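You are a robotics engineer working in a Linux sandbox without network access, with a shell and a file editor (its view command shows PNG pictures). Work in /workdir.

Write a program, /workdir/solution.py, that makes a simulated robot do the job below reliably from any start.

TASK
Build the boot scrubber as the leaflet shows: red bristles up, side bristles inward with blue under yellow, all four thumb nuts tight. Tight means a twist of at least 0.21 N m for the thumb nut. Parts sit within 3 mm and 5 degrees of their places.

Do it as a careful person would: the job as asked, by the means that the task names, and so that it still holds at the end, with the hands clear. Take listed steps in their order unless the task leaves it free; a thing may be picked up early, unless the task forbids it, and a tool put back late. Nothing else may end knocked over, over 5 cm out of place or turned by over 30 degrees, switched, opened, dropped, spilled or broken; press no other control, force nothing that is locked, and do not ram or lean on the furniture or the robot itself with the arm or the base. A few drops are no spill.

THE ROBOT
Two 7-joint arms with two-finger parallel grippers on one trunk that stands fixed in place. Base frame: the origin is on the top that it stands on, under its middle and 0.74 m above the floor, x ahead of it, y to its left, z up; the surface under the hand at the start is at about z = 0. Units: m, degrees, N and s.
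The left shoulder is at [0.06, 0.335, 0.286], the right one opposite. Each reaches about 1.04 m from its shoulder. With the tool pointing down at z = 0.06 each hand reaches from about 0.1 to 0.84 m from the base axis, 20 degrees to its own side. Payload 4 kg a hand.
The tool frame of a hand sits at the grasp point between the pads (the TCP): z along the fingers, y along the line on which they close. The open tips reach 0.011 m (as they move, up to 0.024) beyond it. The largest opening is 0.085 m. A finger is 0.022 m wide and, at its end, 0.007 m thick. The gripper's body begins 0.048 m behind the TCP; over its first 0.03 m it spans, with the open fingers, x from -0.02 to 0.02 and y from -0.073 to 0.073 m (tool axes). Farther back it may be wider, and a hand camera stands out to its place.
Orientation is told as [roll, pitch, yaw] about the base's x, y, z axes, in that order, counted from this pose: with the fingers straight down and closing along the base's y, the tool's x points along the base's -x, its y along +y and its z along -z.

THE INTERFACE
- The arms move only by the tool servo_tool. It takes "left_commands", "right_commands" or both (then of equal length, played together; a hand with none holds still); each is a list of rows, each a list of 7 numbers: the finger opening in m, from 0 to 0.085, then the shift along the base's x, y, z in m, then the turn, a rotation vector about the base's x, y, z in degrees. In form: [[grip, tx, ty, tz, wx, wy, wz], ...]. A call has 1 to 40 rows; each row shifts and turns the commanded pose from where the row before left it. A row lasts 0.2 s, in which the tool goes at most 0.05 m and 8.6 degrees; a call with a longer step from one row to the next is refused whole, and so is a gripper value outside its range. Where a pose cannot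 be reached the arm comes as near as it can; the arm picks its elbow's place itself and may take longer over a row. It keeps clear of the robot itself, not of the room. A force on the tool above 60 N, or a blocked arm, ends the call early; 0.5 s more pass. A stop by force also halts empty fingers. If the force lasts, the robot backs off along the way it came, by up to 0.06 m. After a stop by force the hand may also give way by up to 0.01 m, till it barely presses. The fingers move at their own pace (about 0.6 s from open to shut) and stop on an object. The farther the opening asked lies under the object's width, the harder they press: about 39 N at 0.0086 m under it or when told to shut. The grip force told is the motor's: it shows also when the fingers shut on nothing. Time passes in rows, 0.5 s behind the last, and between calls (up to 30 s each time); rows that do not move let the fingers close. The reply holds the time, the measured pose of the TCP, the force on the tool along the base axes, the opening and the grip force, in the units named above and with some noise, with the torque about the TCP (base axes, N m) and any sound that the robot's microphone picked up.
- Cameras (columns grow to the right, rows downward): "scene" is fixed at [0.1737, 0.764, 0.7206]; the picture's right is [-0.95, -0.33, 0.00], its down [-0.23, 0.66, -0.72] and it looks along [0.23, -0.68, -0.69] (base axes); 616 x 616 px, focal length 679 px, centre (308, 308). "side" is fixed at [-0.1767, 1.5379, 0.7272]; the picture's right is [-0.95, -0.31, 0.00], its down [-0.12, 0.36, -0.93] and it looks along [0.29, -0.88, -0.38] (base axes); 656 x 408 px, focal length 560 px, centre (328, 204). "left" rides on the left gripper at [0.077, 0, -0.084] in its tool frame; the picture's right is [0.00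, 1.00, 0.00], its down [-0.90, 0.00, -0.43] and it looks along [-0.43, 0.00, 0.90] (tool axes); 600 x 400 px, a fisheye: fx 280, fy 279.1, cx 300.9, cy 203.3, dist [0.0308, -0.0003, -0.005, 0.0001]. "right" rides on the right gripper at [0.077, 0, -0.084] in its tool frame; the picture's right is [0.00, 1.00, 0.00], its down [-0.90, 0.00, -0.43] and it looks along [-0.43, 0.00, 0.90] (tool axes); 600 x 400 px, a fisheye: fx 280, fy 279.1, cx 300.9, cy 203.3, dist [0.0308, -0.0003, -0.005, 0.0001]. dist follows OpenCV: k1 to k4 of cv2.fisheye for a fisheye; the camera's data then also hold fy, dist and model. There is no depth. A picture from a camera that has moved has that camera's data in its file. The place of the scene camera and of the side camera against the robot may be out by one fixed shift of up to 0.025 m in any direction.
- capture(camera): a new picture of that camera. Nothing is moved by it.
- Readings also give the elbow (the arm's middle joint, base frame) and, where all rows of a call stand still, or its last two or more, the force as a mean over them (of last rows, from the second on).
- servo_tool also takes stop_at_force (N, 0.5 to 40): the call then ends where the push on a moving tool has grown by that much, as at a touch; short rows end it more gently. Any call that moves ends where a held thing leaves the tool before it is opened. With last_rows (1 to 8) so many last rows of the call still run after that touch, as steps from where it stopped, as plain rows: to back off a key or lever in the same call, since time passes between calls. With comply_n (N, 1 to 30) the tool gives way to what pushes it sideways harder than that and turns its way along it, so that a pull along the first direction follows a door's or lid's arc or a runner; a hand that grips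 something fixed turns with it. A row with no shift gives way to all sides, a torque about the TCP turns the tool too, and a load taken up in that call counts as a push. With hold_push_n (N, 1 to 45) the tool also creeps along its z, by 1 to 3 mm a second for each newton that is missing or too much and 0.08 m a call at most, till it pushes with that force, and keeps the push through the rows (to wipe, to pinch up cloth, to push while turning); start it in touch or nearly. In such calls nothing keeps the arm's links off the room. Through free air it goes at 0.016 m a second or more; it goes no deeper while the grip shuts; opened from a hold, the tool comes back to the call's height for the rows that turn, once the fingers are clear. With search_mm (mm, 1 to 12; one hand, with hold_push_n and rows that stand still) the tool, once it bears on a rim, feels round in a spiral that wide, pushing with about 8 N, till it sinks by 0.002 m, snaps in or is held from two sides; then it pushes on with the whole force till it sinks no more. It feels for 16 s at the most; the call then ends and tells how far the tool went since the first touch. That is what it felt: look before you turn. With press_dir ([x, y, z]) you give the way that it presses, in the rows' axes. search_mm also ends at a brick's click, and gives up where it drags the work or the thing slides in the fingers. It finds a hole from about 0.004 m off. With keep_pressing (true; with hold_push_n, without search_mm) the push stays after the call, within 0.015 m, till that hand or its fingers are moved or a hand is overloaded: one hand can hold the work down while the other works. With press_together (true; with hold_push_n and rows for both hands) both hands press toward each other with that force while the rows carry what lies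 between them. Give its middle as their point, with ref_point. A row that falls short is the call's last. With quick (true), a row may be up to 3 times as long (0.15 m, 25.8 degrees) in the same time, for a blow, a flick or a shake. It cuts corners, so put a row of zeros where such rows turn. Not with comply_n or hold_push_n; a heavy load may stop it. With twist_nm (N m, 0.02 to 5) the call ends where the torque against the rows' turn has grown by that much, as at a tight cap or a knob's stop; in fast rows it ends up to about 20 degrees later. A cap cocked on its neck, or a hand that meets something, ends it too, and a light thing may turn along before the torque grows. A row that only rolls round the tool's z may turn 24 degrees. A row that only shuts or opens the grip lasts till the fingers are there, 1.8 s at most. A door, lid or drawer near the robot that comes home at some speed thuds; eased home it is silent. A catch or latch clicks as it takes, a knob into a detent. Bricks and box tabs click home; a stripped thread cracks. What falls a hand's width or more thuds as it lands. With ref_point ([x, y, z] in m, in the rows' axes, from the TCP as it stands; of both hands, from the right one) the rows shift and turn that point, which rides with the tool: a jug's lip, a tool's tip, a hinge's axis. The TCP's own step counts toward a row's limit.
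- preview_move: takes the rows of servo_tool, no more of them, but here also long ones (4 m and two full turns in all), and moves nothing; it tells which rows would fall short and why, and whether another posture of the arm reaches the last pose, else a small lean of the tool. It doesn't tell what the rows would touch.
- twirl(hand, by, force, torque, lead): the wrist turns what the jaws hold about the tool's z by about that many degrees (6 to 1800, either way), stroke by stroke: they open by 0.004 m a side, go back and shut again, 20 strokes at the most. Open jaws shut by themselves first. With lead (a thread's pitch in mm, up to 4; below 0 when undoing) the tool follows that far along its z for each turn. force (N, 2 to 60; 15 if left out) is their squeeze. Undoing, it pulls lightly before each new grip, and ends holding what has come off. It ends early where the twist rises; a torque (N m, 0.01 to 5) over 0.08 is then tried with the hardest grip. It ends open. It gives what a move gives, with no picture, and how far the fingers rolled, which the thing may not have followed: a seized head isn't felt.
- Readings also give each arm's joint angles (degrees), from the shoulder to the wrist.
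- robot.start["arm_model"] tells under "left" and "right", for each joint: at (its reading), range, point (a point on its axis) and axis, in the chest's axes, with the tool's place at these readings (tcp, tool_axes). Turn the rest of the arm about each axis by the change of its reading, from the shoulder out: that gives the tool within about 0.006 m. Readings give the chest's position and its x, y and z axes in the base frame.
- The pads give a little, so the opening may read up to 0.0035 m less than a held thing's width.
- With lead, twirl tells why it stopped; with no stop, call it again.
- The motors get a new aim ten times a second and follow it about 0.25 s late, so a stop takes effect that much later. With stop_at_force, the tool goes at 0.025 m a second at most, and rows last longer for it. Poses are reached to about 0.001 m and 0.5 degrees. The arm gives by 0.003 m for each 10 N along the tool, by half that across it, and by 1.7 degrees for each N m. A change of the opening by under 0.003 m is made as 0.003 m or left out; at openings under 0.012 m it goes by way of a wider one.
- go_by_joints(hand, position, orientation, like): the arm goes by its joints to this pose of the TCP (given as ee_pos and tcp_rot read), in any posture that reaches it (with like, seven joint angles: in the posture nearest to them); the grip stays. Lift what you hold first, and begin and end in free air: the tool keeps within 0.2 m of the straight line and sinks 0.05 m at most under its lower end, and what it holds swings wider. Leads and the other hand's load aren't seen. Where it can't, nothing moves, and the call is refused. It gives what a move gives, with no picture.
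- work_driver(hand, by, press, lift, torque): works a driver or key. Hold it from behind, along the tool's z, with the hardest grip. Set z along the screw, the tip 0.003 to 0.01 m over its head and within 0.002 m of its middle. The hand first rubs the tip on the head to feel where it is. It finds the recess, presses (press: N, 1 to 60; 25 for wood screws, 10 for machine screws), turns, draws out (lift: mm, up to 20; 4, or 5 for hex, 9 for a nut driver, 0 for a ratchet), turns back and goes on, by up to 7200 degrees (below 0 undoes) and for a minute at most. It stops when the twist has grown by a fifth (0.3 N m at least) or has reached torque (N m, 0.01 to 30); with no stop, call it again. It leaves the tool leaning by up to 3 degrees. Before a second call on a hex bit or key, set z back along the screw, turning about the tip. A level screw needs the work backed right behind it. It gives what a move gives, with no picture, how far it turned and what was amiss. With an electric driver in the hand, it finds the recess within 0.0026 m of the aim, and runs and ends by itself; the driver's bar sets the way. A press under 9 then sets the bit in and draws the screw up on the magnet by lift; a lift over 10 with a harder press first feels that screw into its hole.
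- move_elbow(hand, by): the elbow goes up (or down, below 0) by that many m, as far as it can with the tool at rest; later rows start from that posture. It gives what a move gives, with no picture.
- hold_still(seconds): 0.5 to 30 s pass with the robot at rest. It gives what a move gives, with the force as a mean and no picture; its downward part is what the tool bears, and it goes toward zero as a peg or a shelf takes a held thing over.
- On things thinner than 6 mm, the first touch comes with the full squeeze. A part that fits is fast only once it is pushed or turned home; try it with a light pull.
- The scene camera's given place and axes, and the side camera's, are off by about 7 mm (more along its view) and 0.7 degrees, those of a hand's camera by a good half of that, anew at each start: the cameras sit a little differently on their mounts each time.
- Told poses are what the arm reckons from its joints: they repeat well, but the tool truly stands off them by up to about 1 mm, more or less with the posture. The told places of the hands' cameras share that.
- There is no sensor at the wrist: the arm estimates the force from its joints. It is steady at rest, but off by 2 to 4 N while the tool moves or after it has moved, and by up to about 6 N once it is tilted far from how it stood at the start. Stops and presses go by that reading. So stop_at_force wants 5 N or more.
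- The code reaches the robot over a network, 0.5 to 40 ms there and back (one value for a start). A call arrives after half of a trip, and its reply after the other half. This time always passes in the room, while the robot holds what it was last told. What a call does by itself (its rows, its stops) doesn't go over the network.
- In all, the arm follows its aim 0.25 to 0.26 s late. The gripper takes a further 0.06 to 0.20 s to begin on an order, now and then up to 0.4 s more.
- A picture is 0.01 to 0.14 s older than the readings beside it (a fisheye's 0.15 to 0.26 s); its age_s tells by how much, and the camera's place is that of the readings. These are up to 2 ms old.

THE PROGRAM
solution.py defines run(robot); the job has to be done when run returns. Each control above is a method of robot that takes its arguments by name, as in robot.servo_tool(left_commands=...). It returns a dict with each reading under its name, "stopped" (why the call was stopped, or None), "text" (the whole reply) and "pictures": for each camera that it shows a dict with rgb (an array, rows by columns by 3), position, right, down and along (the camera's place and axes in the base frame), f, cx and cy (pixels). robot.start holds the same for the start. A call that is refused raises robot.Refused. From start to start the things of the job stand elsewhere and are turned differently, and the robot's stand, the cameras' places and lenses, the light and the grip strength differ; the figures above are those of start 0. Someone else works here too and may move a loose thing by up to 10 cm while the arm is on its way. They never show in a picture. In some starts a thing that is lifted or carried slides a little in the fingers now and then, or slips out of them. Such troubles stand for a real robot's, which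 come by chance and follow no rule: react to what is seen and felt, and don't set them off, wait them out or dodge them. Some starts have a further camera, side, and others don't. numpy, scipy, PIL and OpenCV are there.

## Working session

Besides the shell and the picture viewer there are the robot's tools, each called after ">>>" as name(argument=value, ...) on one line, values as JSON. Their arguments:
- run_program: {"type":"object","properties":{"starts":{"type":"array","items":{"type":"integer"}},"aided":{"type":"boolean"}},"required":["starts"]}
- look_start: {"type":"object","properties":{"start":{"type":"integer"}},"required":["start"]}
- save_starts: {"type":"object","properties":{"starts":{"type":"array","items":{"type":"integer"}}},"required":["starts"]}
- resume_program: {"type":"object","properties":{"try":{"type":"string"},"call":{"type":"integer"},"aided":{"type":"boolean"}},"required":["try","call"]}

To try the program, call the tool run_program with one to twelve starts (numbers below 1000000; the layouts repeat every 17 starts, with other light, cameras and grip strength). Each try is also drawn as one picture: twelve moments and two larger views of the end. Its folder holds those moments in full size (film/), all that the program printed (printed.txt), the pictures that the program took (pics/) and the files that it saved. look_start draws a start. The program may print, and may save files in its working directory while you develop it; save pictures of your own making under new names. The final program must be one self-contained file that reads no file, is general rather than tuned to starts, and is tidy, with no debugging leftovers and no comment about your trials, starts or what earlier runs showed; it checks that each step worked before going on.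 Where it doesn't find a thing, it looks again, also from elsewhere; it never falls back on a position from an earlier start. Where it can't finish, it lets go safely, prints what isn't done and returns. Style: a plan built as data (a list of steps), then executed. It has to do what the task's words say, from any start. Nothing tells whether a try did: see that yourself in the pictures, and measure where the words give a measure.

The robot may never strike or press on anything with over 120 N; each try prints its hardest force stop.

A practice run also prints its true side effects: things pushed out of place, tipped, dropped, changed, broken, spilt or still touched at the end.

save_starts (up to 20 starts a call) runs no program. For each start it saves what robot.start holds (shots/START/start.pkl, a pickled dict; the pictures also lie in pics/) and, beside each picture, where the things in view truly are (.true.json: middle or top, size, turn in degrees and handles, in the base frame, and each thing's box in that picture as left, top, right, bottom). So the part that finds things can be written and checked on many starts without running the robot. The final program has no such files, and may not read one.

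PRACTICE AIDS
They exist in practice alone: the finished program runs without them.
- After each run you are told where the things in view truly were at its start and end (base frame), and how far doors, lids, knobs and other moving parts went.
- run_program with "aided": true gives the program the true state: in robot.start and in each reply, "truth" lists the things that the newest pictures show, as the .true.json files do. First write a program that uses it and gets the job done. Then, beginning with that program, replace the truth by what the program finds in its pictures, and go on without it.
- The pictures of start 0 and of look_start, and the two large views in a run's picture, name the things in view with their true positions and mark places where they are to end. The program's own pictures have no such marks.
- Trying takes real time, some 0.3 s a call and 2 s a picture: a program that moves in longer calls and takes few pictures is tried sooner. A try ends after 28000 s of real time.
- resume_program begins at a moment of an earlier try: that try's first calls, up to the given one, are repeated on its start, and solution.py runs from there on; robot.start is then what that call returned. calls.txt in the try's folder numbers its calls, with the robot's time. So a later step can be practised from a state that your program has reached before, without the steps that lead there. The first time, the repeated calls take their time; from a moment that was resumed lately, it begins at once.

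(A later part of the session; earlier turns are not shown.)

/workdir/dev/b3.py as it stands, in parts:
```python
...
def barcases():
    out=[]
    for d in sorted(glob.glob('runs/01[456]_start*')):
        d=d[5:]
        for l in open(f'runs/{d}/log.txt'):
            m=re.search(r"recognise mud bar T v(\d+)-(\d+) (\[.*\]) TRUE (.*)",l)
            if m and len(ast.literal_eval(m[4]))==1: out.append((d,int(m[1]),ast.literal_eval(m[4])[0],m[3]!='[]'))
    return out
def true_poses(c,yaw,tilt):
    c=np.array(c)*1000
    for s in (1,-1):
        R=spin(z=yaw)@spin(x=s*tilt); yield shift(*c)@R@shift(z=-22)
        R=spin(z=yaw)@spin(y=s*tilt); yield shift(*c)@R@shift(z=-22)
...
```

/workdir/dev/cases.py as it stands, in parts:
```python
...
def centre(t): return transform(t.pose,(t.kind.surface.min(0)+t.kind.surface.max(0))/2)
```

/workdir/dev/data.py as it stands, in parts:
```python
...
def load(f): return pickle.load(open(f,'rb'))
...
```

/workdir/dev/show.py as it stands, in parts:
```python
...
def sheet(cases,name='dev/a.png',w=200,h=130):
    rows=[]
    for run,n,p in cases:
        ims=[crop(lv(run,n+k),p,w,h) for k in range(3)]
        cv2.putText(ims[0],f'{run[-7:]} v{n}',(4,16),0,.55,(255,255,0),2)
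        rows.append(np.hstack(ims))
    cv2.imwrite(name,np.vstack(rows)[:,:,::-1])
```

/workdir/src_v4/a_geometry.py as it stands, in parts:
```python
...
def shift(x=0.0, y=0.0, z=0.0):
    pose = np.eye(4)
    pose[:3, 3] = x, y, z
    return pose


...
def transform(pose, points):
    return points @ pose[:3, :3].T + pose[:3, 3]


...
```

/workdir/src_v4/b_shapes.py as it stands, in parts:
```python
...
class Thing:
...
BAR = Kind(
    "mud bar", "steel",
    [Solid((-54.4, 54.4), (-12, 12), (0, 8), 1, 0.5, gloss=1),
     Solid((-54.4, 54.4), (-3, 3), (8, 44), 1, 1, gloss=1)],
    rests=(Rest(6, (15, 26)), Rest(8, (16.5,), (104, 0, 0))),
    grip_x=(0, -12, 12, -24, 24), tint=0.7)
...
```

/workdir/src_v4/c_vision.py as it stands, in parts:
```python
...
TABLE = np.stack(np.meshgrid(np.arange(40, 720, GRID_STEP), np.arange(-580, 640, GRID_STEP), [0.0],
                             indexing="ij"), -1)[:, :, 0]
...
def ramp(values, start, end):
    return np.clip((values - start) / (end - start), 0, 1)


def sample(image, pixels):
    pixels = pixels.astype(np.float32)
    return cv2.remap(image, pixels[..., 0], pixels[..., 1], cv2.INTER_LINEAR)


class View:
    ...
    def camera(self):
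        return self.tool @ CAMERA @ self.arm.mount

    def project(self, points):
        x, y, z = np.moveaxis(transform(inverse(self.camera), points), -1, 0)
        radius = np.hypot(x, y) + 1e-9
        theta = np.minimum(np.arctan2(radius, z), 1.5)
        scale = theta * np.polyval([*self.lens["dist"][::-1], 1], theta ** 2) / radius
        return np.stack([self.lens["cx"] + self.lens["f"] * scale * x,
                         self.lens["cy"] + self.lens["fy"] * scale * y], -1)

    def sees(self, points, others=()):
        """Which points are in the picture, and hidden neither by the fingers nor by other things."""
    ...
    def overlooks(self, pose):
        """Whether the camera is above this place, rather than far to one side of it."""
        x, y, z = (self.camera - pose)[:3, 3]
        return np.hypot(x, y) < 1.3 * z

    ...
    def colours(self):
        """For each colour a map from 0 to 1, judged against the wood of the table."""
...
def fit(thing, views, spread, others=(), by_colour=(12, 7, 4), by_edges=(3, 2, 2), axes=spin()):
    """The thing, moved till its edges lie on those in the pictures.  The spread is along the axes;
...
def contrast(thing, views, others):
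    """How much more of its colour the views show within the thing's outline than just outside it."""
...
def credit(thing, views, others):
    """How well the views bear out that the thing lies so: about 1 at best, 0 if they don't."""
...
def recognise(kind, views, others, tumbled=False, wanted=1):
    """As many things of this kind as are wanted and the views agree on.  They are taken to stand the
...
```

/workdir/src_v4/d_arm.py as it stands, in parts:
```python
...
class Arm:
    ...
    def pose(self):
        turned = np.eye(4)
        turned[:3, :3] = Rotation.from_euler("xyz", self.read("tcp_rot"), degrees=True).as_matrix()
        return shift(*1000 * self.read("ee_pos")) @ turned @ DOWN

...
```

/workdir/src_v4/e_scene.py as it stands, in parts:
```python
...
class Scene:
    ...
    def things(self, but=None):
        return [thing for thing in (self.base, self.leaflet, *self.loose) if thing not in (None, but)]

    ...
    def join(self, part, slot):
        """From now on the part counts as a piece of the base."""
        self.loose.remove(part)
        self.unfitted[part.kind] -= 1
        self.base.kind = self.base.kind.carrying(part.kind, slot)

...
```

```bash
cd /workdir && awk '/STEP fit blue brush 2/,/STEP fit yellow brush 1/' runs/021_start115/log.txt | cut -c1-200; echo; awk '/STEP fit yellow brush 1/,/STEP fit yellow brush 2/' runs/021_start117/log.txt | cut -c1-200; echo; awk '/STEP screw on thumb nut 2/,/STEP screw on thumb nut 3/' runs/021_start103/log.txt | cut -c1-200; echo;  awk '/STEP fit rail 2/,/STEP screw on thumb nut 3/' runs/021_start106/log.txt | cut -c1-200; cat dev/show.py dev/w.py
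```

```text
[568 29 t338.4] STEP fit blue brush 2
[568 29 t338.4]   move right [185. 234.   0.] yaw 175 rest (0, 0, 0) grasp [-24.  11.  29.] lean 0/0 op 76 goal [268. 137.  48.] eff 4.2 1.3 room 8.7 8.2
[574 29 t342.9]     refit blue brush v47 m 0.99 sup 1/1 d 2.5 
[581 29 t347.3]     refit blue brush v48 m 1.00 sup 1/1 d 0.2 
[597 29 t357.1]     inhand v49 m 0.98 [-0.1 -0.3  0.4] [0.8 0.2 0.4] 
[604 29 t360.9]     inhand v50 m 0.98 [-0.1 -0.3  0.4] [0.8 0.2 0.4] 
[616 29 t369.2]     feel hit [0.5 0.4 5.2] F [-0.2 -0.6  1.6] w 52.1  
[627 29 t376.9]     press 0.1
[631 29 t377.6]     refit blue brush v51 m 1.00 sup 1/1 d 3.1 
fit blue brush 2: the blue brush isn't seated
[651 30 t391.5]   move right [271. 137.  48.] yaw -176 rest (0, 0, 0) grasp [ 0. 11. 29.] lean 0/0 op 76 goal [270. 136.  48.] eff 1.0 1.0 room 12.9 8.2
[663 30 t400.0]     feel hit [-0.1  0.3  5.1] F [-0.8 -2.3 -0.3] w 0.0  
[666 30 t401.9]     press 0.1
[668 30 t402.7]     refit blue brush v55 m 1.00 sup 1/1 d 0.6 
[668 30 t402.7]   joined blue brush [0.6 0.2] 
[668 30 t402.7] STEP fit yellow brush 1

[1735 430 t989.6] STEP fit yellow brush 1
[1735 430 t989.6]   move right [ 240. -237.   -1.] yaw 3 rest (0, 0, 0) grasp [ 2. 11. 31.] lean 15/15 op 76 goal [345. -53.  79.] eff 2.6 1.9 room 20.0 11.5
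[1744 430 t994.7]     refit yellow brush v96 m 0.98 sup 1/1 d 0.8 
[1750 430 t998.6]     feel hit [ 3.   1.  10.1] F [-2.3  0.   2.6] w 76.8  
fit yellow brush 1: something is in the fingers' way
[1780 432 t1012.3]   recognise yellow brush T v97-99 ['[ 176. -206.   -1.] m1.00 '] TRUE []
[1780 432 t1012.3]   move left [ 176. -206.   -1.] yaw 3 rest (0, 0, 0) grasp [ 0. 11. 29.] lean 0/0 op 76 goal [345. -53.  79.] eff 1.9 0.6 room 20.0 11.3
[1800 433 t1025.4]     refit yellow brush v100 m 1.00 sup 1/1 d 0.5 
[1809 433 t1029.8]     refit yellow brush v101 m 1.00 sup 1/1 d 0.3 
[1828 433 t1040.3]     inhand v102 m 1.00 [-0.   0.5 -0.1] [ 0.4  0.1 -0.4] 
[1837 433 t1044.0]     inhand v103 m 1.00 [-0.   0.5 -0. ] [ 0.4  0.1 -0.3] 
[1865 433 t1059.0]     press -0.1
[1868 433 t1059.7]     refit yellow brush v104 m 0.95 sup 1/1 d 2.9 
fit yellow brush 1: the yellow brush isn't seated
[1889 433 t1073.8]   move left [343. -55.  80.] yaw 3 rest (0, 0, 0) grasp [12. 11. 29.] lean 0/0 op 76 goal [343. -55.  80.] eff 0.6 0.6 room 19.8 11.3
[1904 434 t1084.2]     press -0.3
[1906 434 t1084.9]     refit yellow brush v108 m 0.97 sup 1/1 d 0.6 
[1906 434 t1084.9]   joined yellow brush [0.6 0.1] 
[1906 434 t1084.9] STEP fit yellow brush 2

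[1598 35 t725.0] STEP screw on thumb nut 2
[1598 35 t725.0]   move right [ 513. -344.   -0.] yaw -0 rest (0, 0, 0) grasp [ 0.  0. 26.] lean 0/0 op 54 goal [412. -82. 131.] eff 0.0 0.1 room 20.0 11.1
[1606 35 t730.2]     refit thumb nut v76 m 0.84 sup 1/1 d 1.4 
[1613 35 t734.8]     refit thumb nut v77 m 0.86 sup 1/1 d 0.5 
[1630 35 t744.6]     inhand v78 m 0.84 [0.  0.6 0. ] [-1.1  0.   0.8] 
[1639 35 t748.4]     inhand v79 m 0.84 [-0.   0.6  0. ] [-1.1  0.   0.7] 
[1648 35 t752.1]     inhand v80 m 0.82 [-0.   0.5  0. ] [-1.1  0.1  0.7] 
screw on thumb nut 2: the thumb nut and its place aren't seen as they should be
[1659 36 t757.5]     feel hit [ 1.3  0.3 15. ] F [-1.3 -0.6  0.4] w 31.0  
[1688 36 t775.5]   move right [ 514. -345.   -0.] yaw 180 rest (0, 0, 0) grasp [ 1.  0. 27.] lean 8/8 op 54 goal [412. -82. 131.] eff 0.8 0.9 room 20.0 11.1
[1696 36 t779.9]     refit thumb nut v84 m 0.83 sup 1/1 d 2.2 
[1703 36 t784.4]     refit thumb nut v85 m 0.80 sup 1/1 d 0.1 
[1725 36 t794.7]     inhand v86 m 0.81 [-0.   0.3 -0. ] [-1.3 -0.1  1. ] 
[1737 36 t798.6]     inhand v87 m 0.84 [-0.   0.4 -0. ] [-1.3 -0.1  0.9] 
[1754 36 t803.4]     feel hit [0.2 0.  4.3] F [0.8 0.4 2.4] w 31.0  
[2225 37 t920.1]     roll z 148.8 sw 78 T [0.39, -0.22, -0.19] [-0.4 -1.1  0.4] stopped in row 11 (right hand): the torque grew by the amount asked; the command
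[2300 37 t929.4]     twirl 1.0 2 the twist at the wrist rose to the torque asked for []
[2316 37 t949.0]     press -1.0
[2316 37 t949.0]   joined thumb nut [0. 0.] 
[2316 37 t949.0] STEP screw on thumb nut 3

[764 33 t467.0] STEP fit rail 2
[764 33 t467.0]   move left [195. 394.   0.] yaw 6 rest (0, 0, 0) grasp [-28.   0.  28.] lean 22/22 op 52 goal [296. 144. 113.] eff 2.3 2.5 room 20.0 5.0
[774 33 t474.7]     refit rail v60 m 0.95 sup 1/1 d 1.1 
[780 33 t478.9]     refit rail v61 m 0.98 sup 1/1 d 0.2 
[786 33 t483.6]     feel hit [ 0.2 -0.1 -1.1] F [-1.7  0.3 -0.2] w 0.0  stopped in row 6 (left hand): the held thing left the tool; the comman
fit rail 2: the rail didn't come along
[813 35 t499.6]   recognise rail T v62-64 ['[198. 393.   0.] m0.99 '] TRUE []
[813 35 t499.6]   move left [198. 393.   0.] yaw 7 rest (0, 0, 0) grasp [-40.   0.  28.] lean 22/22 op 52 goal [296. 144. 113.] eff 2.3 2.5 room 20.0 5.3
[822 35 t507.2]     refit rail v65 m 0.98 sup 1/1 d 0.2 
[828 35 t511.6]     refit rail v66 m 1.00 sup 1/1 d 0.2 
[843 36 t521.2]     inhand v67 m 0.99 [ 0.1 -0.1  0.2] [ 0.2  0.2 -0.6] 
[851 36 t525.1]     inhand v68 m 1.00 [ 0.1 -0.2  0.2] [ 0.1  0.2 -0.4] 
[866 36 t530.8]     feel hit [-0.2  0.2  3.7] F [-0.8  0.4  3.3] w 27.9  
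[879 36 t536.7]     feel hit [0.4 0.1 3.8] F [-0.5  1.1  2. ] w 0.0  
[884 36 t538.6]     press -1.2
[887 36 t539.3]     refit rail v69 m 0.99 sup 1/1 d 0.4 
[887 36 t539.3]   joined rail [0.4 0.1] 
[887 36 t539.3] STEP screw on thumb nut 1
[887 36 t539.3]   move right [ 382. -246.   -0.] yaw 0 rest (0, 0, 0) grasp [ 0.  0. 26.] lean 0/0 op 54 goal [240. -47. 132.] eff 0.0 0.1 room 20.0 11.1
[897 36 t546.3]     refit thumb nut v70 m 0.82 sup 1/1 d 0.1 
[905 36 t550.8]     refit thumb nut v71 m 0.75 sup 1/1 d 0.4 
[921 36 t560.3]     inhand v72 m 0.72 [-0.   0.1 -0. ] [-0.5  0.2  1.2] 
[930 37 t564.2]     inhand v73 m 0.67 [ 0.   0.1 -0. ] [-0.4  0.2  1.1] 
[947 37 t569.1]     feel hit [-0.6  0.3  3.5] F [-0.6  0.3  1.3] w 30.9  
[1455 37 t683.3]     roll z 149.1 sw 87 T [0.06, 0.0, -0.27] [-0.4 -0.6 -0.3] stopped in row 11 (right hand): the torque grew by the amount asked; the command
[1525 37 t691.9]     twirl 1.0 2 the twist at the wrist rose to the torque asked for []
[1536 37 t709.5]     feel hit [ 0.1 -0.7  3.9] F [0.7 2.  2.2] w 0.0  
[1540 37 t711.4]     press -1.1
[1540 37 t711.4]   joined thumb nut [0. 0.] 
[1540 37 t711.4] STEP screw on thumb nut 2
[1540 37 t711.4]   move right [ 563. -225.    0.] yaw -0 rest (0, 0, 0) grasp [ 0.  0. 26.] lean 0/0 op 54 goal [384. -35. 132.] eff 1.6 0.0 room 8.0 11.1
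[1556 38 t723.7]     refit thumb nut v75 m 0.84 sup 1/1 d 0.7 
[1562 38 t728.1]     refit thumb nut v76 m 0.53 sup 1/1 d 0.6 
screw on thumb nut 2: the thumb nut is no longer where it was
[1592 44 t744.9]   recognise thumb nut T v77-79 ['[ 564. -225.   -0.] m0.80 '] TRUE []
[1592 44 t744.9]   move right [ 564. -225.   -0.] yaw 0 rest (0, 0, 0) grasp [-1.  0. 27.] lean 8/8 op 54 goal [384. -35. 132.] eff 1.9 1.3 room 20.0 11.2
[1609 44 t759.2]     refit thumb nut v80 m 0.86 sup 1/1 d 0.2 
[1616 44 t763.6]     refit thumb nut v81 m 0.69 sup 1/1 d 0.4 
[1638 45 t775.5]     inhand v82 m 0.78 [-0.   0.5  0. ] [-0.6  0.   0.2] 
[1647 45 t779.5]     inhand v83 m 0.78 [-0.   0.3  0. ] [-0.5  0.   0.2] 
[1662 45 t784.2]     feel hit [-0.9  0.   2.7] F [-2.2  0.9  4.8] w 30.9  
[2128 45 t899.0]     roll z 148.6 sw 70 T [-0.24, 0.06, -0.13] [ 0.6 -0.9  0.4] stopped in row 12 (right hand): the torque grew by the amount asked; the command
[2199 45 t907.9]     twirl 11.0 2 the twist at the wrist rose to the torque asked for []
[2215 45 t927.1]     press -1.5
[2215 45 t927.1]   joined thumb nut [0. 0.] 
[2215 45 t927.1] STEP screw on thumb nut 3
from dev.w import *
import sys
def crop(v,p,w=200,h=150,scale=2):
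    u=v.project(np.array([p],float))[0]; x0=int(np.clip(u[0]-w/2,0,600-w)); y0=int(np.clip(u[1]-h/2,0,400-h))
    im=cv2.resize(v.lens['rgb'][y0:y0+h,x0:x0+w],None,fx=scale,fy=scale,interpolation=cv2.INTER_CUBIC).copy()
    return im
def sheet(cases,name='dev/a.png',w=200,h=130):
    rows=[]
    for run,n,p in cases:
        ims=[crop(lv(run,n+k),p,w,h) for k in range(3)]
        cv2.putText(ims[0],f'{run[-7:]} v{n}',(4,16),0,.55,(255,255,0),2)
        rows.append(np.hstack(ims))
    cv2.imwrite(name,np.vstack(rows)[:,:,::-1])
from dev.v import *
NAMES={k.name:k for k in (BASE,RED,BAR,BLUE,YELLOW,RAIL,NUT,LEAFLET)}
def lv(run,n):
    d=pickle.load(open(f'runs/{run}/v{n:03d}.pkl','rb'))
    a=Arm(FakeRobot(d['reading']),d['hand']); a.mount=d['mount']
    p=dict(d['picture']); p['rgb']=cv2.imdecode(d['png'],1)
    v=View(p,a); v.n=n; v.d=d; v.truth=[from_truth(t) for t in d['truth'] if t['name'] in KINDS]
    sc=Scene(); mk=lambda t: None if t is None else Thing(NAMES[t[0]],t[1])
    sc.base=mk(d['base']); sc.leaflet=mk(d['leaflet']); sc.loose=[mk(t) for t in d['loose']]
    for name,slot in d['joined']:
        sc.unfitted[NAMES[name]]-=1
        if sc.base: sc.base.kind=sc.base.kind.carrying(NAMES[name],slot)
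    a.load=mk(d['load']); v.scene=sc
    return v
```

```bash
cd /workdir && ls runs/021_start106/v*.pkl | tail -6 && python3 -W ignore - <<'EOF'
from dev.show import *
sheet([('021_start117',32,(226,38,30)),('021_start117',35,(553,-78,20)),('021_start117',62,(226,38,30)),('021_start117',65,(226,38,30)),('021_start117',77,(226,38,30))],h=110)
import glob
ns=sorted(int(f[-7:-4]) for f in glob.glob('runs/021_start106/v*.pkl'))[-4:]
ims=[lv('021_start106',n).lens['rgb'] for n in ns]
cv2.imwrite('dev/b.png',np.vstack([np.hstack(ims[:2]),np.hstack(ims[2:])])[:,:,::-1])
EOF
```

```text
runs/021_start106/v093.pkl
runs/021_start106/v094.pkl
runs/021_start106/v095.pkl
runs/021_start106/v096.pkl
runs/021_start106/v097.pkl
runs/021_start106/v098.pkl
```

View /workdir/dev/a.png

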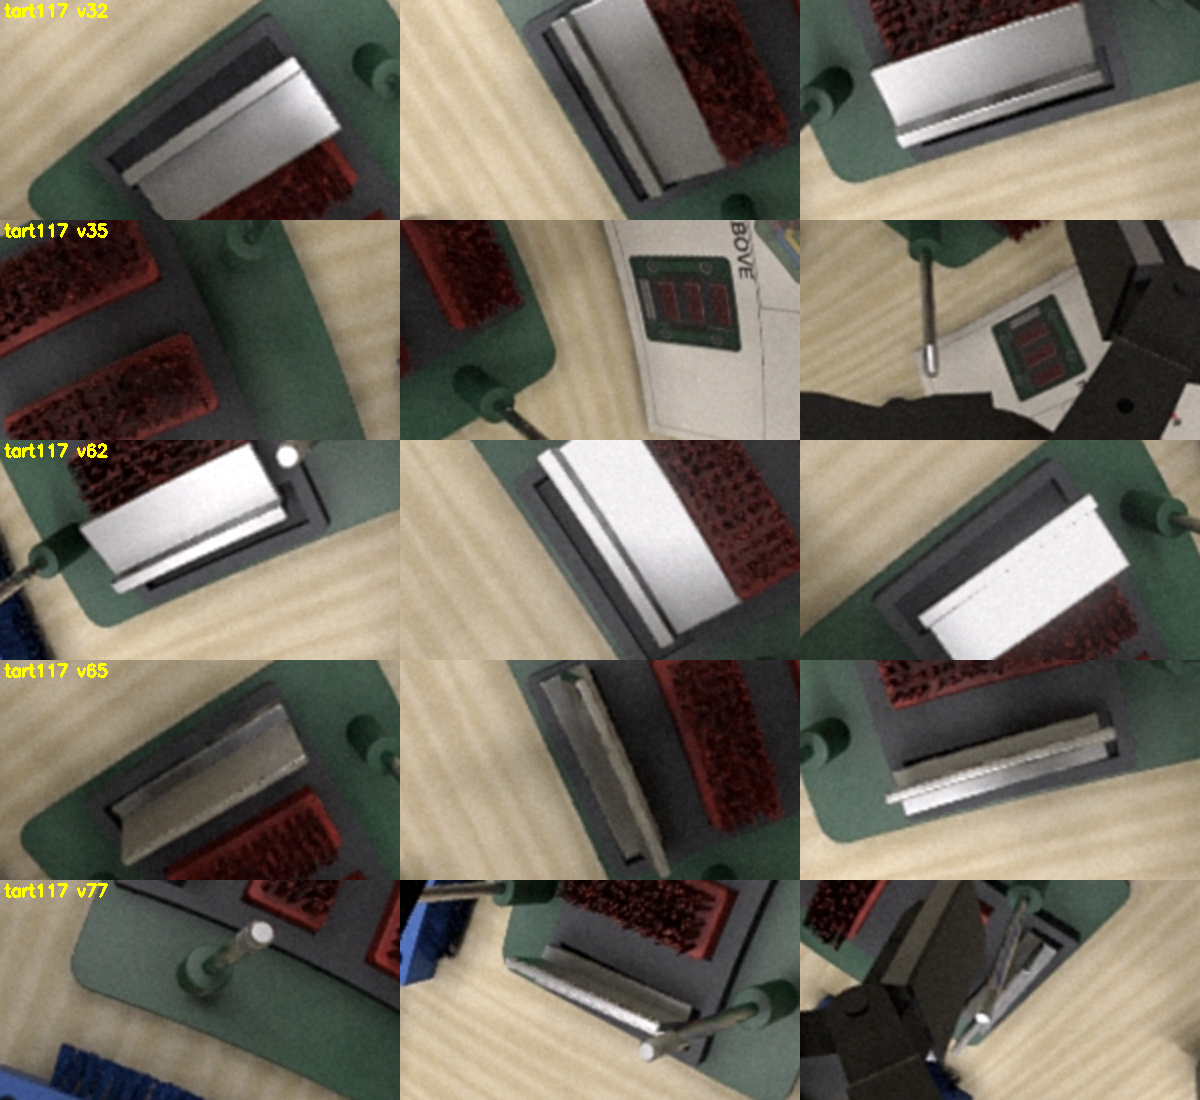

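View /workdir/dev/b.png

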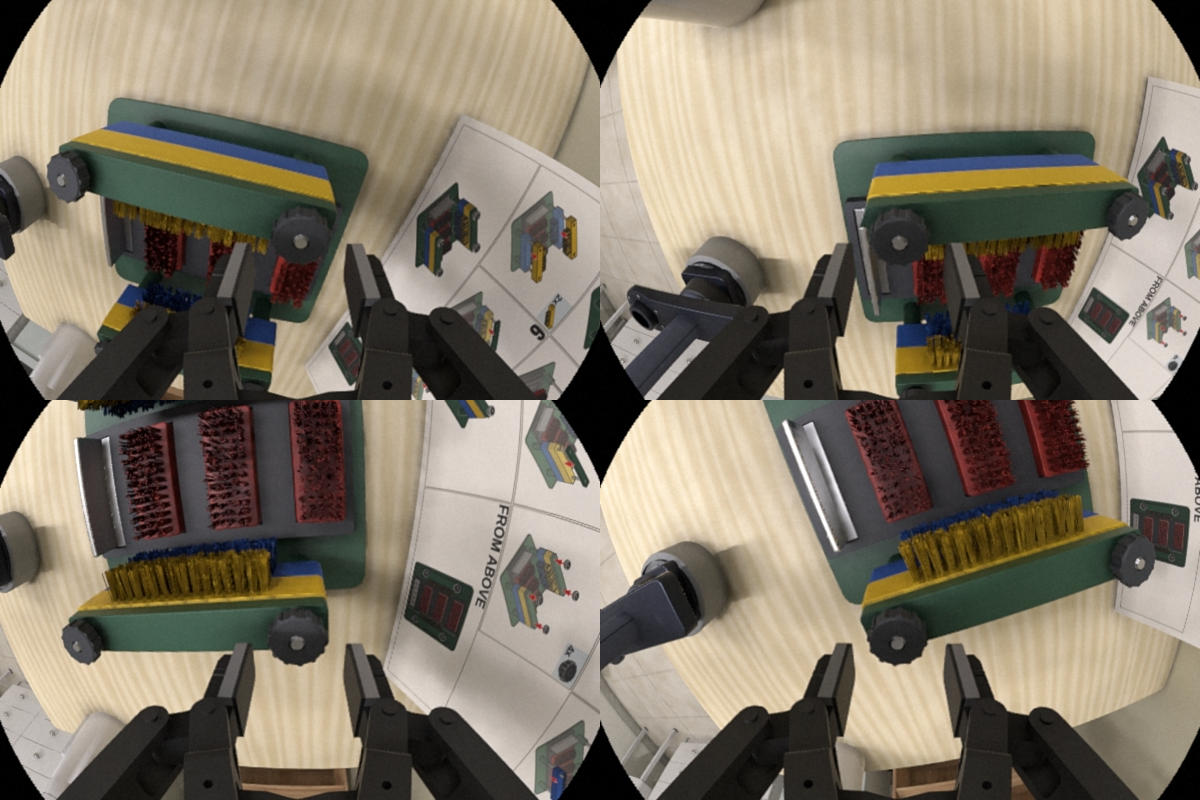

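```bash
cd /workdir && cat dev/v.py dev/cases.py | head -80; cat > dev/b5.py <<'EOF'
from dev.b3 import *
import pickle
rows=[]; seen={}
for d,n,(c,yaw,tilt),ok in barcases():
    views=[lv(d,n+i) for i in range(3)]; c=np.array(c)*1000
    mid=np.mean([v.camera[:2,3] for v in views],0)
    off=np.linalg.norm(mid-c[:2])
    key=(d,tuple((c/4).round()),round(tilt/5))
    seen.setdefault(key,[]).append((round(off),n))
for k,v in seen.items():
    print(k[0],np.array(k[1])*4,k[2]*5,sorted(v)[:5])
EOF
python3 -W ignore -m dev.b5
```

```text
import glob,pickle,time,os,numpy as np,cv2
exec(''.join(open('/workdir/src/'+f).read() for f in ('a_geometry.py','b_shapes.py','c_vision.py','d_arm.py','e_scene.py','f_job.py')))
from dev.data import *
np.set_printoptions(precision=2,suppress=True,linewidth=200)
KINDS = {'red bottom brush': RED, 'mud bar': BAR, 'blue side brush': BLUE, 'yellow side brush': YELLOW, 'clamp rail': RAIL, 'thumb nut': NUT, 'boot scrubber base': BASE, 'leaflet': LEAFLET}
def from_truth(t):
    k = KINDS[t['name']]; c = np.array(t['centre'])*1000
    P = shift(c[0], c[1], c[2]-{RED:19.6,BAR:22,BLUE:16,YELLOW:16,RAIL:6,NUT:8,BASE:71,LEAFLET:140}[k]) @ spin(z=t['yaw'])
    if abs(P[2,3])<1: P[2,3]=0
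    if k in (BLUE, YELLOW): P = P @ spin(z=-90) @ shift(y=-11)
    if k in (RAIL, BASE): P = P @ spin(z=90)
    if k is LEAFLET: P = P @ spin(z=90) @ shift(x=-82) @ LEAFLET_SLOPE
    th = Thing(k, P); th.t = t
    return th
class FakeRobot:
    def __init__(s,r): s.start=r
class Run:
    def __init__(s,d):
        s.d=d; s.arms={}
    def view(s,f):
        d=load(f); h=d['hand']
        if h not in s.arms: s.arms[h]=Arm(FakeRobot(d['reading']),h)
        a=s.arms[h]; a.reading=d['reading']; v=View(d['picture'],a); v.truth=[from_truth(t) for t in d['truth']]; v.f=f; v.tag=d['tag']; return v
    def views(s,tag): return [s.view(f) for f in files(tag,s.d)]
    def calib(s,verbose=False):
        V=s.views('base'); s.base={}
        for h in s.arms:
            vs=[v for v in V if v.arm.name==h]; b=[t for v in vs for t in v.truth if t.kind is BASE][0]
            f=calibrate(s.arms[h],b,vs); s.base[h]=f
            if verbose:
                per=np.array([as_vector(inverse(f.pose)@fit(f,[v],ON_TABLE,by_colour=()).pose)[[0,1,2,5]] for v in vs])
                print(s.d[-7:],h,'mount',as_vector(s.arms[h].mount),'base',as_vector(inverse(b.pose)@f.pose)[[0,1,2,5]],'m %.2f'%f.match,'per view',np.abs(per).max(0))
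        return s
RUNS=[f'runs/009_start{s}' for s in (1,2)]+[f'runs/010_start{s}' for s in range(4,16)]
def draw(v,things,scale=3,coarse=False,others=(),crop=None):
    im=cv2.resize(v.lens['rgb'],None,fx=scale,fy=scale,interpolation=cv2.INTER_CUBIC).copy(); U=[]
    for t in things:
        P=edge_points(t,v,others,coarse)[0]; U.append(v.project(P))
        for u in U[-1]: cv2.circle(im,(int((u[0]+.5)*scale*16-8),int((u[1]+.5)*scale*16-8)),16,(255,0,255) if t.kind.colour!='red' else (0,255,255),-1,cv2.LINE_AA,4)
    if crop:
        U=np.vstack(U); c=(U.min(0)+U.max(0))/2; x0=int(np.clip(c[0]-crop[0]/2,0,600-crop[0])); y0=int(np.clip(c[1]-crop[1]/2,0,400-crop[1])); im=im[y0*scale:(y0+crop[1])*scale,x0*scale:(x0+crop[0])*scale]
    return im
from dev.w import *
import re,ast
def cases(runs):
    out=[]
    for d in runs:
        L=open(f'runs/{d}/log.txt').read().split('\n'); want=None
        for l in L:
            if 'DROP' in l: want=l.split('DROP ')[1].split(' row')[0]
            elif 'left the tool' in l: want='*'
            m=re.search(r"recognise (.*) T v(\d+)-(\d+) (\[.*\]) TRUE (.*)",l)
            if m and want in (m[1],'*'):
                out.append((d,m[1],int(m[2]),ast.literal_eval(m[5]))); want=None
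    return out
def centre(t): return transform(t.pose,(t.kind.surface.min(0)+t.kind.surface.max(0))/2)
014_start34 [ 432. -116.   24.] 0 [(35, 38)]
014_start36 [ 404. -136.   24.] 0 [(53, 52)]
014_start42 [376. -80.  12.] 90 [(28, 81)]
014_start47 [280. -56.  64.] 90 [(97, 50), (128, 47), (204, 53)]
014_start49 [200.   0.  16.] 135 [(81, 32), (126, 35)]
014_start50 [224.  44.  32.] 0 [(41, 37), (102, 40)]
015_start51 [200.  40.  40.] 0 [(41, 32), (76, 50), (85, 53), (105, 35), (234, 47)]
015_start52 [248. -16.  40.] 0 [(55, 54), (59, 72), (69, 79), (76, 57), (174, 75)]
015_start53 [ 424. -136.   24.] 0 [(54, 37), (110, 49), (256, 40), (422, 43), (475, 46)]
015_start55 [ 424. -152.   24.] 0 [(39, 38)]
015_start55 [ 368. -120.    8.] 105 [(71, 43)]
015_start55 [ 348. -128.    8.] 105 [(91, 80)]
015_start58 [ 428. -136.   24.] 0 [(35, 42)]
015_start59 [128.  28.  32.] 0 [(95, 32), (112, 50), (176, 35), (178, 53), (273, 47)]
015_start64 [ 456. -140.   24.] 0 [(41, 67)]
015_start66 [ 520. -156.    8.] 105 [(78, 42), (82, 54), (316, 45), (459, 48), (471, 51)]
015_start66 [ 508. -192.    8.] 105 [(38, 113), (95, 109), (99, 59), (99, 99), (99, 104)]
015_start66 [ 508. -188.    8.] 105 [(100, 64)]
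015_start66 [ 512. -192.    8.] 105 [(41, 81), (94, 86), (97, 69), (339, 72), (490, 75)]
015_start66 [ 508. -200.    8.] 105 [(90, 121)]
015_start66 [ 528. -204.    8.] 105 [(78, 126)]
015_start66 [ 504. -200.    8.] 105 [(92, 131)]
016_start68 [ 432. -120.   24.] 0 [(37, 61)]
016_start69 [228.   4.  32.] 0 [(29, 71), (42, 52), (72, 89), (84, 55), (84, 74)]
016_start70 [344. -84.  28.] 5 [(77, 52), (94, 37), (176, 40), (206, 49), (358, 43)]
016_start71 [ 304. -136.   24.] 70 [(129, 42)]
016_start71 [ 416. -200.    8.] 105 [(126, 47)]
016_start71 [ 436. -156.    8.] 105 [(100, 52), (133, 64), (232, 55), (392, 58), (438, 61)]
016_start71 [ 436. -148.    8.] 105 [(111, 69), (117, 82), (227, 72)]
016_start71 [ 436. -152.    8.] 105 [(107, 90), (108, 77)]
016_start71 [ 440. -140.   12.] 90 [(60, 85)]
016_start72 [ 384. -104.   24.] 5 [(58, 32), (87, 47), (157, 44), (212, 35), (384, 38)]
016_start73 [ 432. -136.   24.] 5 [(47, 57), (116, 69), (119, 72), (250, 60), (414, 63)]
016_start74 [ 432. -168.   24.] 0 [(41, 37)]
016_start75 [312. -72.  16.] 105 [(73, 42)]
016_start75 [400. -84.  12.] 90 [(108, 47)]
016_start75 [ 400. -100.   24.] 0 [(78, 52)]
016_start81 [168.  32.  40.] 5 [(63, 51), (140, 54)]
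016_start82 [ 400. -104.   24.] 5 [(71, 41), (96, 56), (144, 53), (225, 44), (396, 47)]
016_start83 [ 472. -152.   24.] 0 [(35, 42)]
016_start84 [ 432. -172.    8.] 105 [(86, 54), (283, 45), (287, 42), (450, 48), (499, 51)]
016_start84 [ 472. -184.    8.] 105 [(111, 59)]
016_start84 [ 472. -188.    8.] 105 [(47, 81), (105, 94), (110, 69), (111, 64), (316, 72)]
016_start84 [ 476. -188.    8.] 105 [(117, 86)]
016_start84 [ 472. -192.    8.] 105 [(44, 98)]
```

```bash
cd /workdir && cat > dev/b5.py <<'EOF'
from dev.b3 import *
import pickle, multiprocessing as mp
def build():
    seen={}
    for d,n,(c,yaw,tilt),ok in barcases():
        views=[lv(d,n+i) for i in range(3)]; c=np.array(c)*1000
        off=np.linalg.norm(np.mean([v.camera[:2,3] for v in views],0)-c[:2])
        if d in ('015_start66','016_start71','016_start84') and n>70: continue
        seen.setdefault((d,tuple((c/4).round()),round(tilt/5)),[]).append((round(off),d,n,c,yaw,tilt))
    out=[]
    for k,v in seen.items():
        v=sorted(v,key=lambda r:r[2]); 
        out+=[r for i,r in enumerate(v) if r[0]<=135][:2]
    out+=[(50,'021_start117',32,np.array([238.,38,36]),96,60),(50,'021_start117',62,np.array([238.,38,36]),96,60),(50,'021_start117',65,np.array([228.,34,41]),96,10)]
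    far=[(999,'021_start117',n,np.array([238.,38,36]),96,60) for n in (35,40,43,46,50,53)]+[(999,'015_start52',69,np.array([248.,-16,40]),0,0)]
    pickle.dump(out+far,open('dev/bar.pkl','wb'))
def one(r):
    cv2.setNumThreads(1)
    off,d,n,c,yaw,tilt=r
    views=[lv(d,n+i) for i in range(3)]; others=[o for o in views[0].scene.things() if o.kind is not BAR]
    t0=time.process_time(); f=recognise(BAR,views,others,True,1); dt=time.process_time()-t0
    near=[v for v in views if v.overlooks(shift(*c))]
    best=max((fit(Thing(BAR,P),near,(3,3,1,3,3,3),others,(),(3,2,2)) for P in true_poses(c/1000,yaw,tilt)),key=by_match) if len(near)>1 and off<999 else None
    if f:
        e=np.linalg.norm(centre(f[0])-c); t=abs(np.degrees(np.arccos(f[0].pose[2,2]))-tilt); good=e<(4 if d[:3]!='021' else 8) and t<(8 if d[:3]!='021' else 15)
    tag='NONE' if not f else 'GOOD' if good else 'BAD '
    return tag,f"{tag} {d[-11:]} {n} off{off} z{c[2]:.0f} t{tilt} "+(f"e{e:.1f}/{t:.0f} m{f[0].match:.2f} cr{credit(f[0],[v for v in views if v.overlooks(f[0].pose)],others):.2f}" if f else '')+(f" | true m{best.match:.2f} sup{best.support} con{contrast(best,near,others):.2f} cr{credit(best,near,others):.2f}" if best else '')+f" {dt:.0f}s"
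if __name__=='__main__':
    if not os.path.exists('dev/bar.pkl'): build()
    R=pickle.load(open('dev/bar.pkl','rb'))
    with mp.Pool(2) as p: out=p.map(one,R,1)
    open('/tmp/b5.txt','w').write('\n'.join(l for _,l in out)+'\n')
    from collections import Counter; print(Counter(t for t,_ in out))
    for t,l in out:
        if t!='GOOD': print(l)
EOF
OMP_NUM_THREADS=1 OPENBLAS_NUM_THREADS=1 timeout 575 python3 -W ignore -m dev.b5
```

```text
(no output)
```

```bash
cd /workdir && python3 -c "
import pickle; print(len(pickle.load(open('dev/bar.pkl','rb'))))"; time OMP_NUM_THREADS=1 OPENBLAS_NUM_THREADS=1 python3 -W ignore -m dev.b5
```

```text
63
Still running in the background as job /tmp/bash_jobs.1000/c51208e8dc76 (pid 7368).
```

```bash
cd /workdir && cat /tmp/bash_jobs.1000/c51208e8dc76/stdout /tmp/bash_jobs.1000/c51208e8dc76/stderr; grep GOOD /tmp/b5.txt | cut -c6-
```

```text
63
Counter({'GOOD': 27, 'NONE': 27, 'BAD ': 9})
NONE 014_start36 52 off53 z22 t0  | true m0.75 sup3 con0.29 cr0.65 32s
BAD  014_start42 81 off28 z12 t92 e5.3/12 m0.68 cr0.78 | true m0.74 sup3 con0.77 cr0.82 31s
NONE 014_start47 47 off128 z63 t90  | true m0.20 sup0 con0.05 cr0.00 21s
NONE 014_start47 50 off97 z63 t90  | true m0.23 sup0 con-0.10 cr0.00 26s
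NONE 014_start49 32 off81 z18 t137  | true m0.88 sup3 con0.22 cr0.71 20s
NONE 014_start49 35 off126 z18 t137  | true m0.70 sup3 con0.19 cr0.00 21s
NONE 014_start50 37 off41 z33 t0  | true m0.67 sup2 con0.45 cr0.66 17s
NONE 014_start50 40 off102 z33 t0  | true m0.64 sup3 con0.41 cr0.62 22s
NONE 015_start51 32 off41 z42 t0  | true m0.75 sup2 con0.36 cr0.68 17s
NONE 015_start51 35 off105 z42 t0  | true m0.71 sup3 con0.11 cr0.00 26s
NONE 015_start52 57 off76 z42 t0  | true m0.79 sup3 con0.13 cr0.00 24s
NONE 015_start59 32 off95 z33 t0  | true m0.78 sup3 con0.36 cr0.70 20s
NONE 015_start59 50 off112 z33 t0  | true m0.70 sup3 con0.36 cr0.65 24s
NONE 015_start66 42 off78 z8 t104  | true m0.86 sup3 con0.25 cr0.71 26s
NONE 016_start69 52 off42 z33 t0  | true m0.71 sup2 con0.47 cr0.70 20s
NONE 016_start69 55 off84 z33 t0  | true m0.74 sup3 con0.44 cr0.70 23s
NONE 016_start70 37 off94 z28 t7  | true m0.81 sup3 con0.23 cr0.66 23s
BAD  016_start71 42 off129 z26 t71 e7.5/12 m0.65 cr0.73 | true m0.83 sup3 con0.68 cr0.87 27s
BAD  016_start71 64 off133 z8 t104 e6.7/0 m0.58 cr0.71 | true m0.89 sup3 con0.64 cr0.90 24s
BAD  016_start71 69 off111 z8 t104 e6.2/0 m0.56 cr0.69 | true m0.87 sup3 con0.65 cr0.89 30s
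NONE 016_start72 32 off58 z26 t5  | true m0.84 sup3 con0.38 cr0.75 30s
NONE 016_start73 57 off47 z26 t4  | true m0.80 sup3 con0.21 cr0.65 27s
NONE 016_start73 69 off116 z26 t4  | true m0.73 sup3 con0.34 cr0.66 21s
BAD  016_start75 42 off73 z16 t104 e4.9/14 m0.75 cr0.77 | true m0.83 sup3 con0.53 cr0.81 25s
NONE 016_start81 51 off63 z38 t5  | true m0.74 sup3 con0.28 cr0.64 21s
NONE 016_start82 41 off71 z26 t5  | true m0.84 sup3 con0.16 cr0.00 32s
NONE 21_start117 32 off50 z36 t60  | true m0.39 sup0 con0.12 cr0.00 19s
BAD  21_start117 62 off50 z36 t60 e11.7/29 m0.79 cr0.67 | true m0.40 sup0 con0.15 cr0.00 20s
NONE 21_start117 65 off50 z41 t10  | true m0.61 sup2 con-0.07 cr0.00 18s
BAD  21_start117 35 off999 z36 t60 e325.4/29 m0.58 cr0.63 24s
NONE 21_start117 40 off999 z36 t60  25s
NONE 21_start117 43 off999 z36 t60  24s
BAD  21_start117 46 off999 z36 t60 e330.1/11 m0.57 cr0.64 28s
NONE 21_start117 50 off999 z36 t60  24s
NONE 21_start117 53 off999 z36 t60  26s
BAD  015_start52 69 off999 z40 t0 e462.7/104 m0.69 cr0.62 26s

real	11m44.566s
user	23m9.077s
sys	0m0.619s
014_start34 38 off35 z22 t0 e1.2/2 m0.73 cr0.81 | true m0.68 sup3 con0.69 cr0.77 27s
015_start52 54 off55 z42 t0 e1.5/0 m0.68 cr0.66 | true m0.78 sup3 con0.42 cr0.72 19s
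015_start53 37 off54 z22 t0 e0.9/0 m0.67 cr0.64 | true m0.71 sup3 con0.42 cr0.68 32s
015_start53 49 off110 z22 t0 e1.4/0 m0.66 cr0.76 | true m0.73 sup3 con0.69 cr0.81 20s
015_start55 38 off39 z22 t0 e0.3/0 m0.64 cr0.74 | true m0.66 sup3 con0.67 cr0.75 28s
015_start55 43 off71 z8 t104 e0.4/0 m0.91 cr0.94 | true m0.92 sup3 con0.72 cr0.94 4s
015_start55 80 off91 z8 t104 e1.6/0 m0.59 cr0.71 | true m0.63 sup2 con0.69 cr0.74 33s
015_start58 42 off35 z22 t0 e1.2/0 m0.71 cr0.70 | true m0.73 sup3 con0.47 cr0.72 28s
015_start64 67 off41 z22 t0 e0.9/0 m0.76 cr0.83 | true m0.79 sup3 con0.74 cr0.86 25s
015_start66 54 off82 z8 t104 e1.1/0 m0.91 cr0.92 | true m0.89 sup3 con0.65 cr0.90 4s
015_start66 59 off99 z8 t104 e1.2/0 m0.83 cr0.86 | true m0.86 sup3 con0.65 cr0.88 4s
015_start66 64 off100 z8 t104 e0.8/0 m0.80 cr0.84 | true m0.87 sup3 con0.64 cr0.88 13s
015_start66 69 off97 z8 t104 e1.4/0 m0.77 cr0.82 | true m0.83 sup3 con0.64 cr0.85 13s
016_start68 61 off37 z22 t0 e1.2/0 m0.69 cr0.74 | true m0.74 sup3 con0.61 cr0.78 29s
016_start70 52 off77 z28 t7 e1.2/0 m0.73 cr0.78 | true m0.77 sup3 con0.63 cr0.81 27s
016_start71 47 off126 z8 t104 e1.2/0 m0.78 cr0.83 | true m0.82 sup3 con0.62 cr0.84 18s
016_start71 52 off100 z8 t104 e0.5/0 m0.86 cr0.88 | true m0.83 sup3 con0.65 cr0.86 4s
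016_start72 47 off87 z26 t5 e0.6/0 m0.71 cr0.79 | true m0.77 sup3 con0.76 cr0.84 30s
016_start74 37 off41 z22 t0 e1.0/0 m0.73 cr0.78 | true m0.74 sup3 con0.63 cr0.78 25s
016_start75 47 off108 z12 t92 e4.0/2 m0.71 cr0.69 | true m0.76 sup3 con0.52 cr0.75 22s
016_start75 52 off78 z22 t0 e0.1/0 m0.76 cr0.76 | true m0.79 sup3 con0.51 cr0.77 25s
016_start82 56 off96 z26 t5 e0.4/1 m0.72 cr0.79 | true m0.79 sup3 con0.68 cr0.84 32s
016_start83 42 off35 z22 t0 e0.7/0 m0.64 cr0.71 | true m0.66 sup3 con0.61 cr0.72 28s
016_start84 54 off86 z8 t104 e1.6/0 m0.82 cr0.86 | true m0.69 sup3 con0.68 cr0.78 4s
016_start84 59 off111 z8 t104 e0.7/0 m0.84 cr0.86 | true m0.86 sup3 con0.64 cr0.88 4s
016_start84 64 off111 z8 t104 e0.3/0 m0.87 cr0.88 | true m0.89 sup3 con0.66 cr0.90 4s
016_start84 69 off110 z8 t104 e1.0/0 m0.79 cr0.82 | true m0.83 sup3 con0.65 cr0.86 16s
```

```bash
cd /workdir && python3 -W ignore - <<'EOF'
from dev.show import *
R={(r[1],r[2]):r for r in pickle.load(open('dev/bar.pkl','rb'))}
keys=[('014_start36',52),('014_start49',32),('014_start50',37),('015_start51',32),('015_start59',32),('015_start66',42),('016_start70',37),('016_start72',32),('016_start73',57),('016_start82',41)]
rows=[]
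for k in keys:
    r=R[k]; ims=[]; ms=[]
    for i in range(3):
        v=lv(k[0],k[1]+i); u=v.project(r[3][None])[0]; w,h=190,105
        x0=int(np.clip(u[0]-w/2,0,600-w)); y0=int(np.clip(u[1]-h/2,0,400-h))
        ims.append(v.lens['rgb'][y0:y0+h,x0:x0+w]); ms.append(np.repeat((255*v.colours['steel'][y0:y0+h,x0:x0+w]).astype(np.uint8)[...,None],3,2))
    rows.append(np.hstack(ims+ms))
cv2.imwrite('dev/a.png',cv2.resize(np.vstack(rows),None,fx=1.15,fy=1.15)[:,:,::-1])
EOF
```

```text
(no output)
```

View /workdir/dev/a.png

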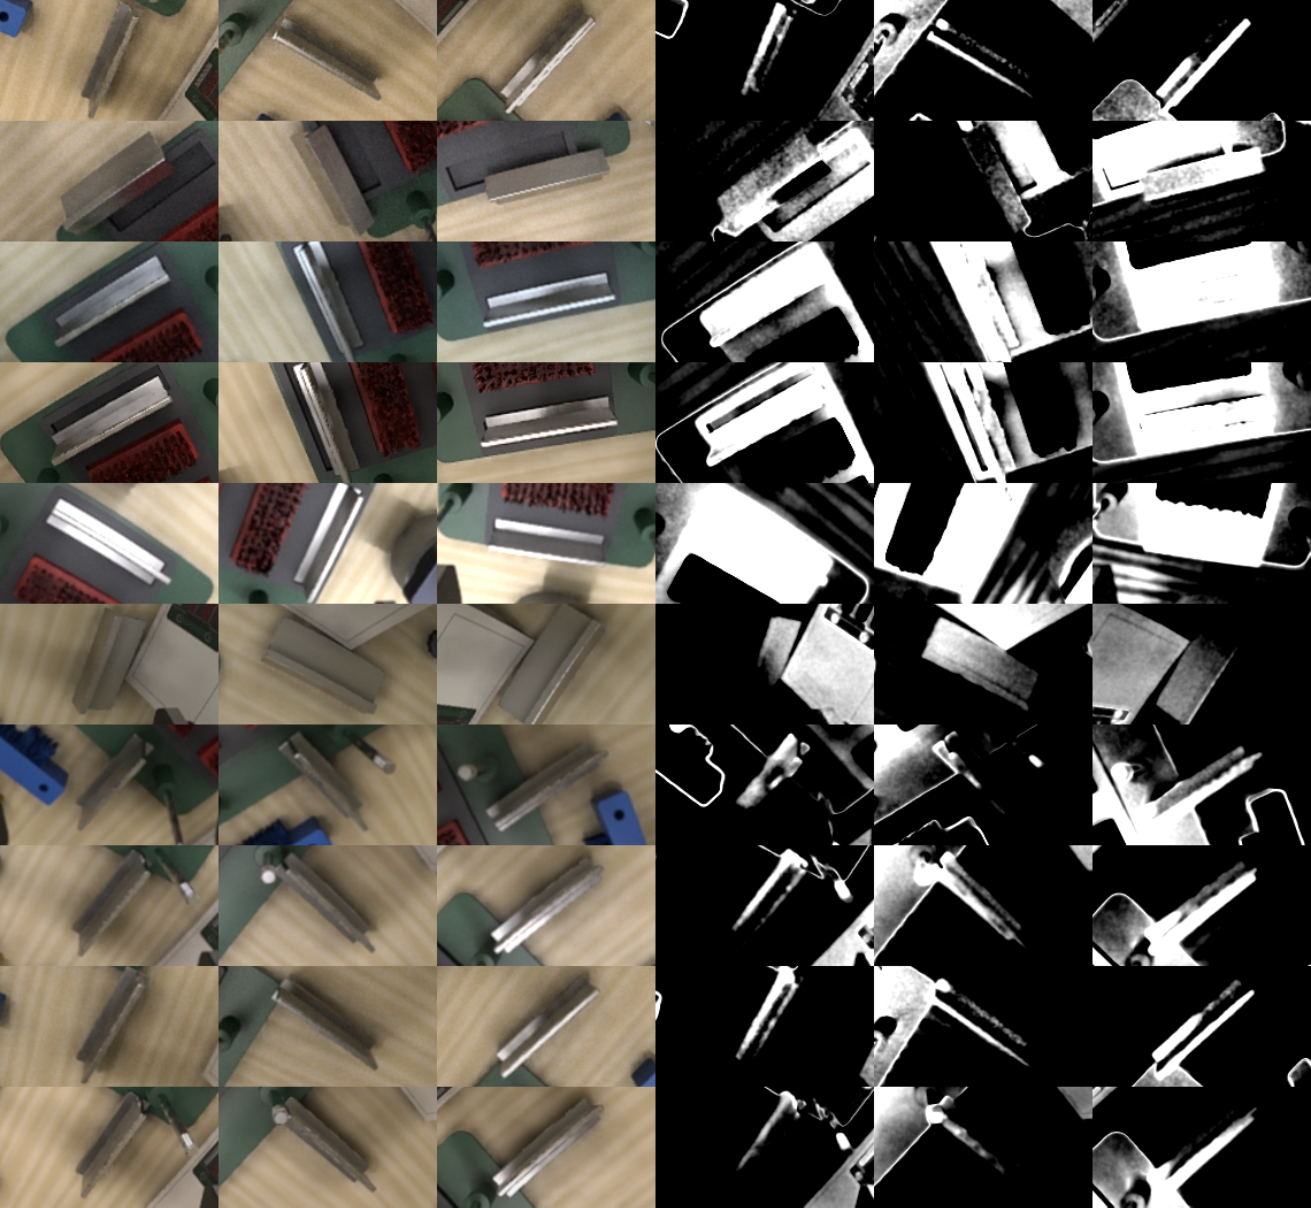

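```bash
cd /workdir && cat > dev/nov.py <<'EOF'
from dev.show import *
def foreign(v,things,lo=0.1,hi=0.2):
    labels=np.zeros(v.image.shape[:2],np.uint8)
    solids=sorted((transform(t.pose,s.surface) for t in things for s in t.kind.solids),key=lambda p:p[:,2].max())
    for n,p in enumerate(solids,1):
        cv2.fillConvexPoly(labels,cv2.convexHull(np.round(v.project(p)).astype(np.int32)),n)
    logs=np.log(cv2.GaussianBlur(v.image,(0,0),0.7)+6)
    spots=TABLE[::3,::3].reshape(-1,3)
    wood=sample(logs,v.project(spots[v.sees(spots)])[None])[0]
    wood=wood[np.abs(wood[:,0]-wood[:,2]-0.35)<0.25]
    wood=np.median(wood[wood[:,1]>=np.median(wood[:,1])],axis=0)
    tone=np.exp((logs-wood)/2)
    usual=np.ones_like(tone)
    for n in np.unique(labels)[1:]:
        usual[labels==n]=np.median(tone[labels==n],axis=0)
    d=tone-usual
    red,green,blue=np.moveaxis(logs-wood,-1,0); a,b=red-green,blue-green
    plain=ramp(b,0.5,0.35)*ramp(b,-0.2,-0.08)*ramp(a,-0.3,-0.18)*ramp(a,0.25,0.1)
    light=np.maximum(np.maximum(red,green),blue)
    chroma=d.max(2)-d.min(2)
    return plain*ramp(light,-1.5,-1.2)*ramp(np.abs(d).max(2)+chroma,lo,hi)
if __name__=='__main__':
    R={(r[1],r[2]):r for r in pickle.load(open('dev/bar.pkl','rb'))}
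    keys=[('014_start36',52),('014_start49',32),('014_start50',37),('015_start51',32),('015_start59',32),('015_start66',42),('016_start70',37),('016_start72',32),('021_start117',32),('021_start117',65)]
    rows=[]
    for k in keys:
        r=R[k]; ims=[]; ms=[]
        for i in range(3):
            v=lv(k[0],k[1]+i); u=v.project(r[3][None])[0]; w,h=190,105
            x0=int(np.clip(u[0]-w/2,0,600-w)); y0=int(np.clip(u[1]-h/2,0,400-h))
            m=foreign(v,[t for t in v.scene.things() if t.kind is not BAR],0.12,0.24)
            ims.append(v.lens['rgb'][y0:y0+h,x0:x0+w]); ms.append(np.repeat((255*m[y0:y0+h,x0:x0+w]).astype(np.uint8)[...,None],3,2))
        rows.append(np.hstack(ims+ms))
    cv2.imwrite('dev/a.png',np.vstack(rows)[:,:,::-1])
EOF
python3 -W ignore -m dev.nov
```

```text
(no output)
```

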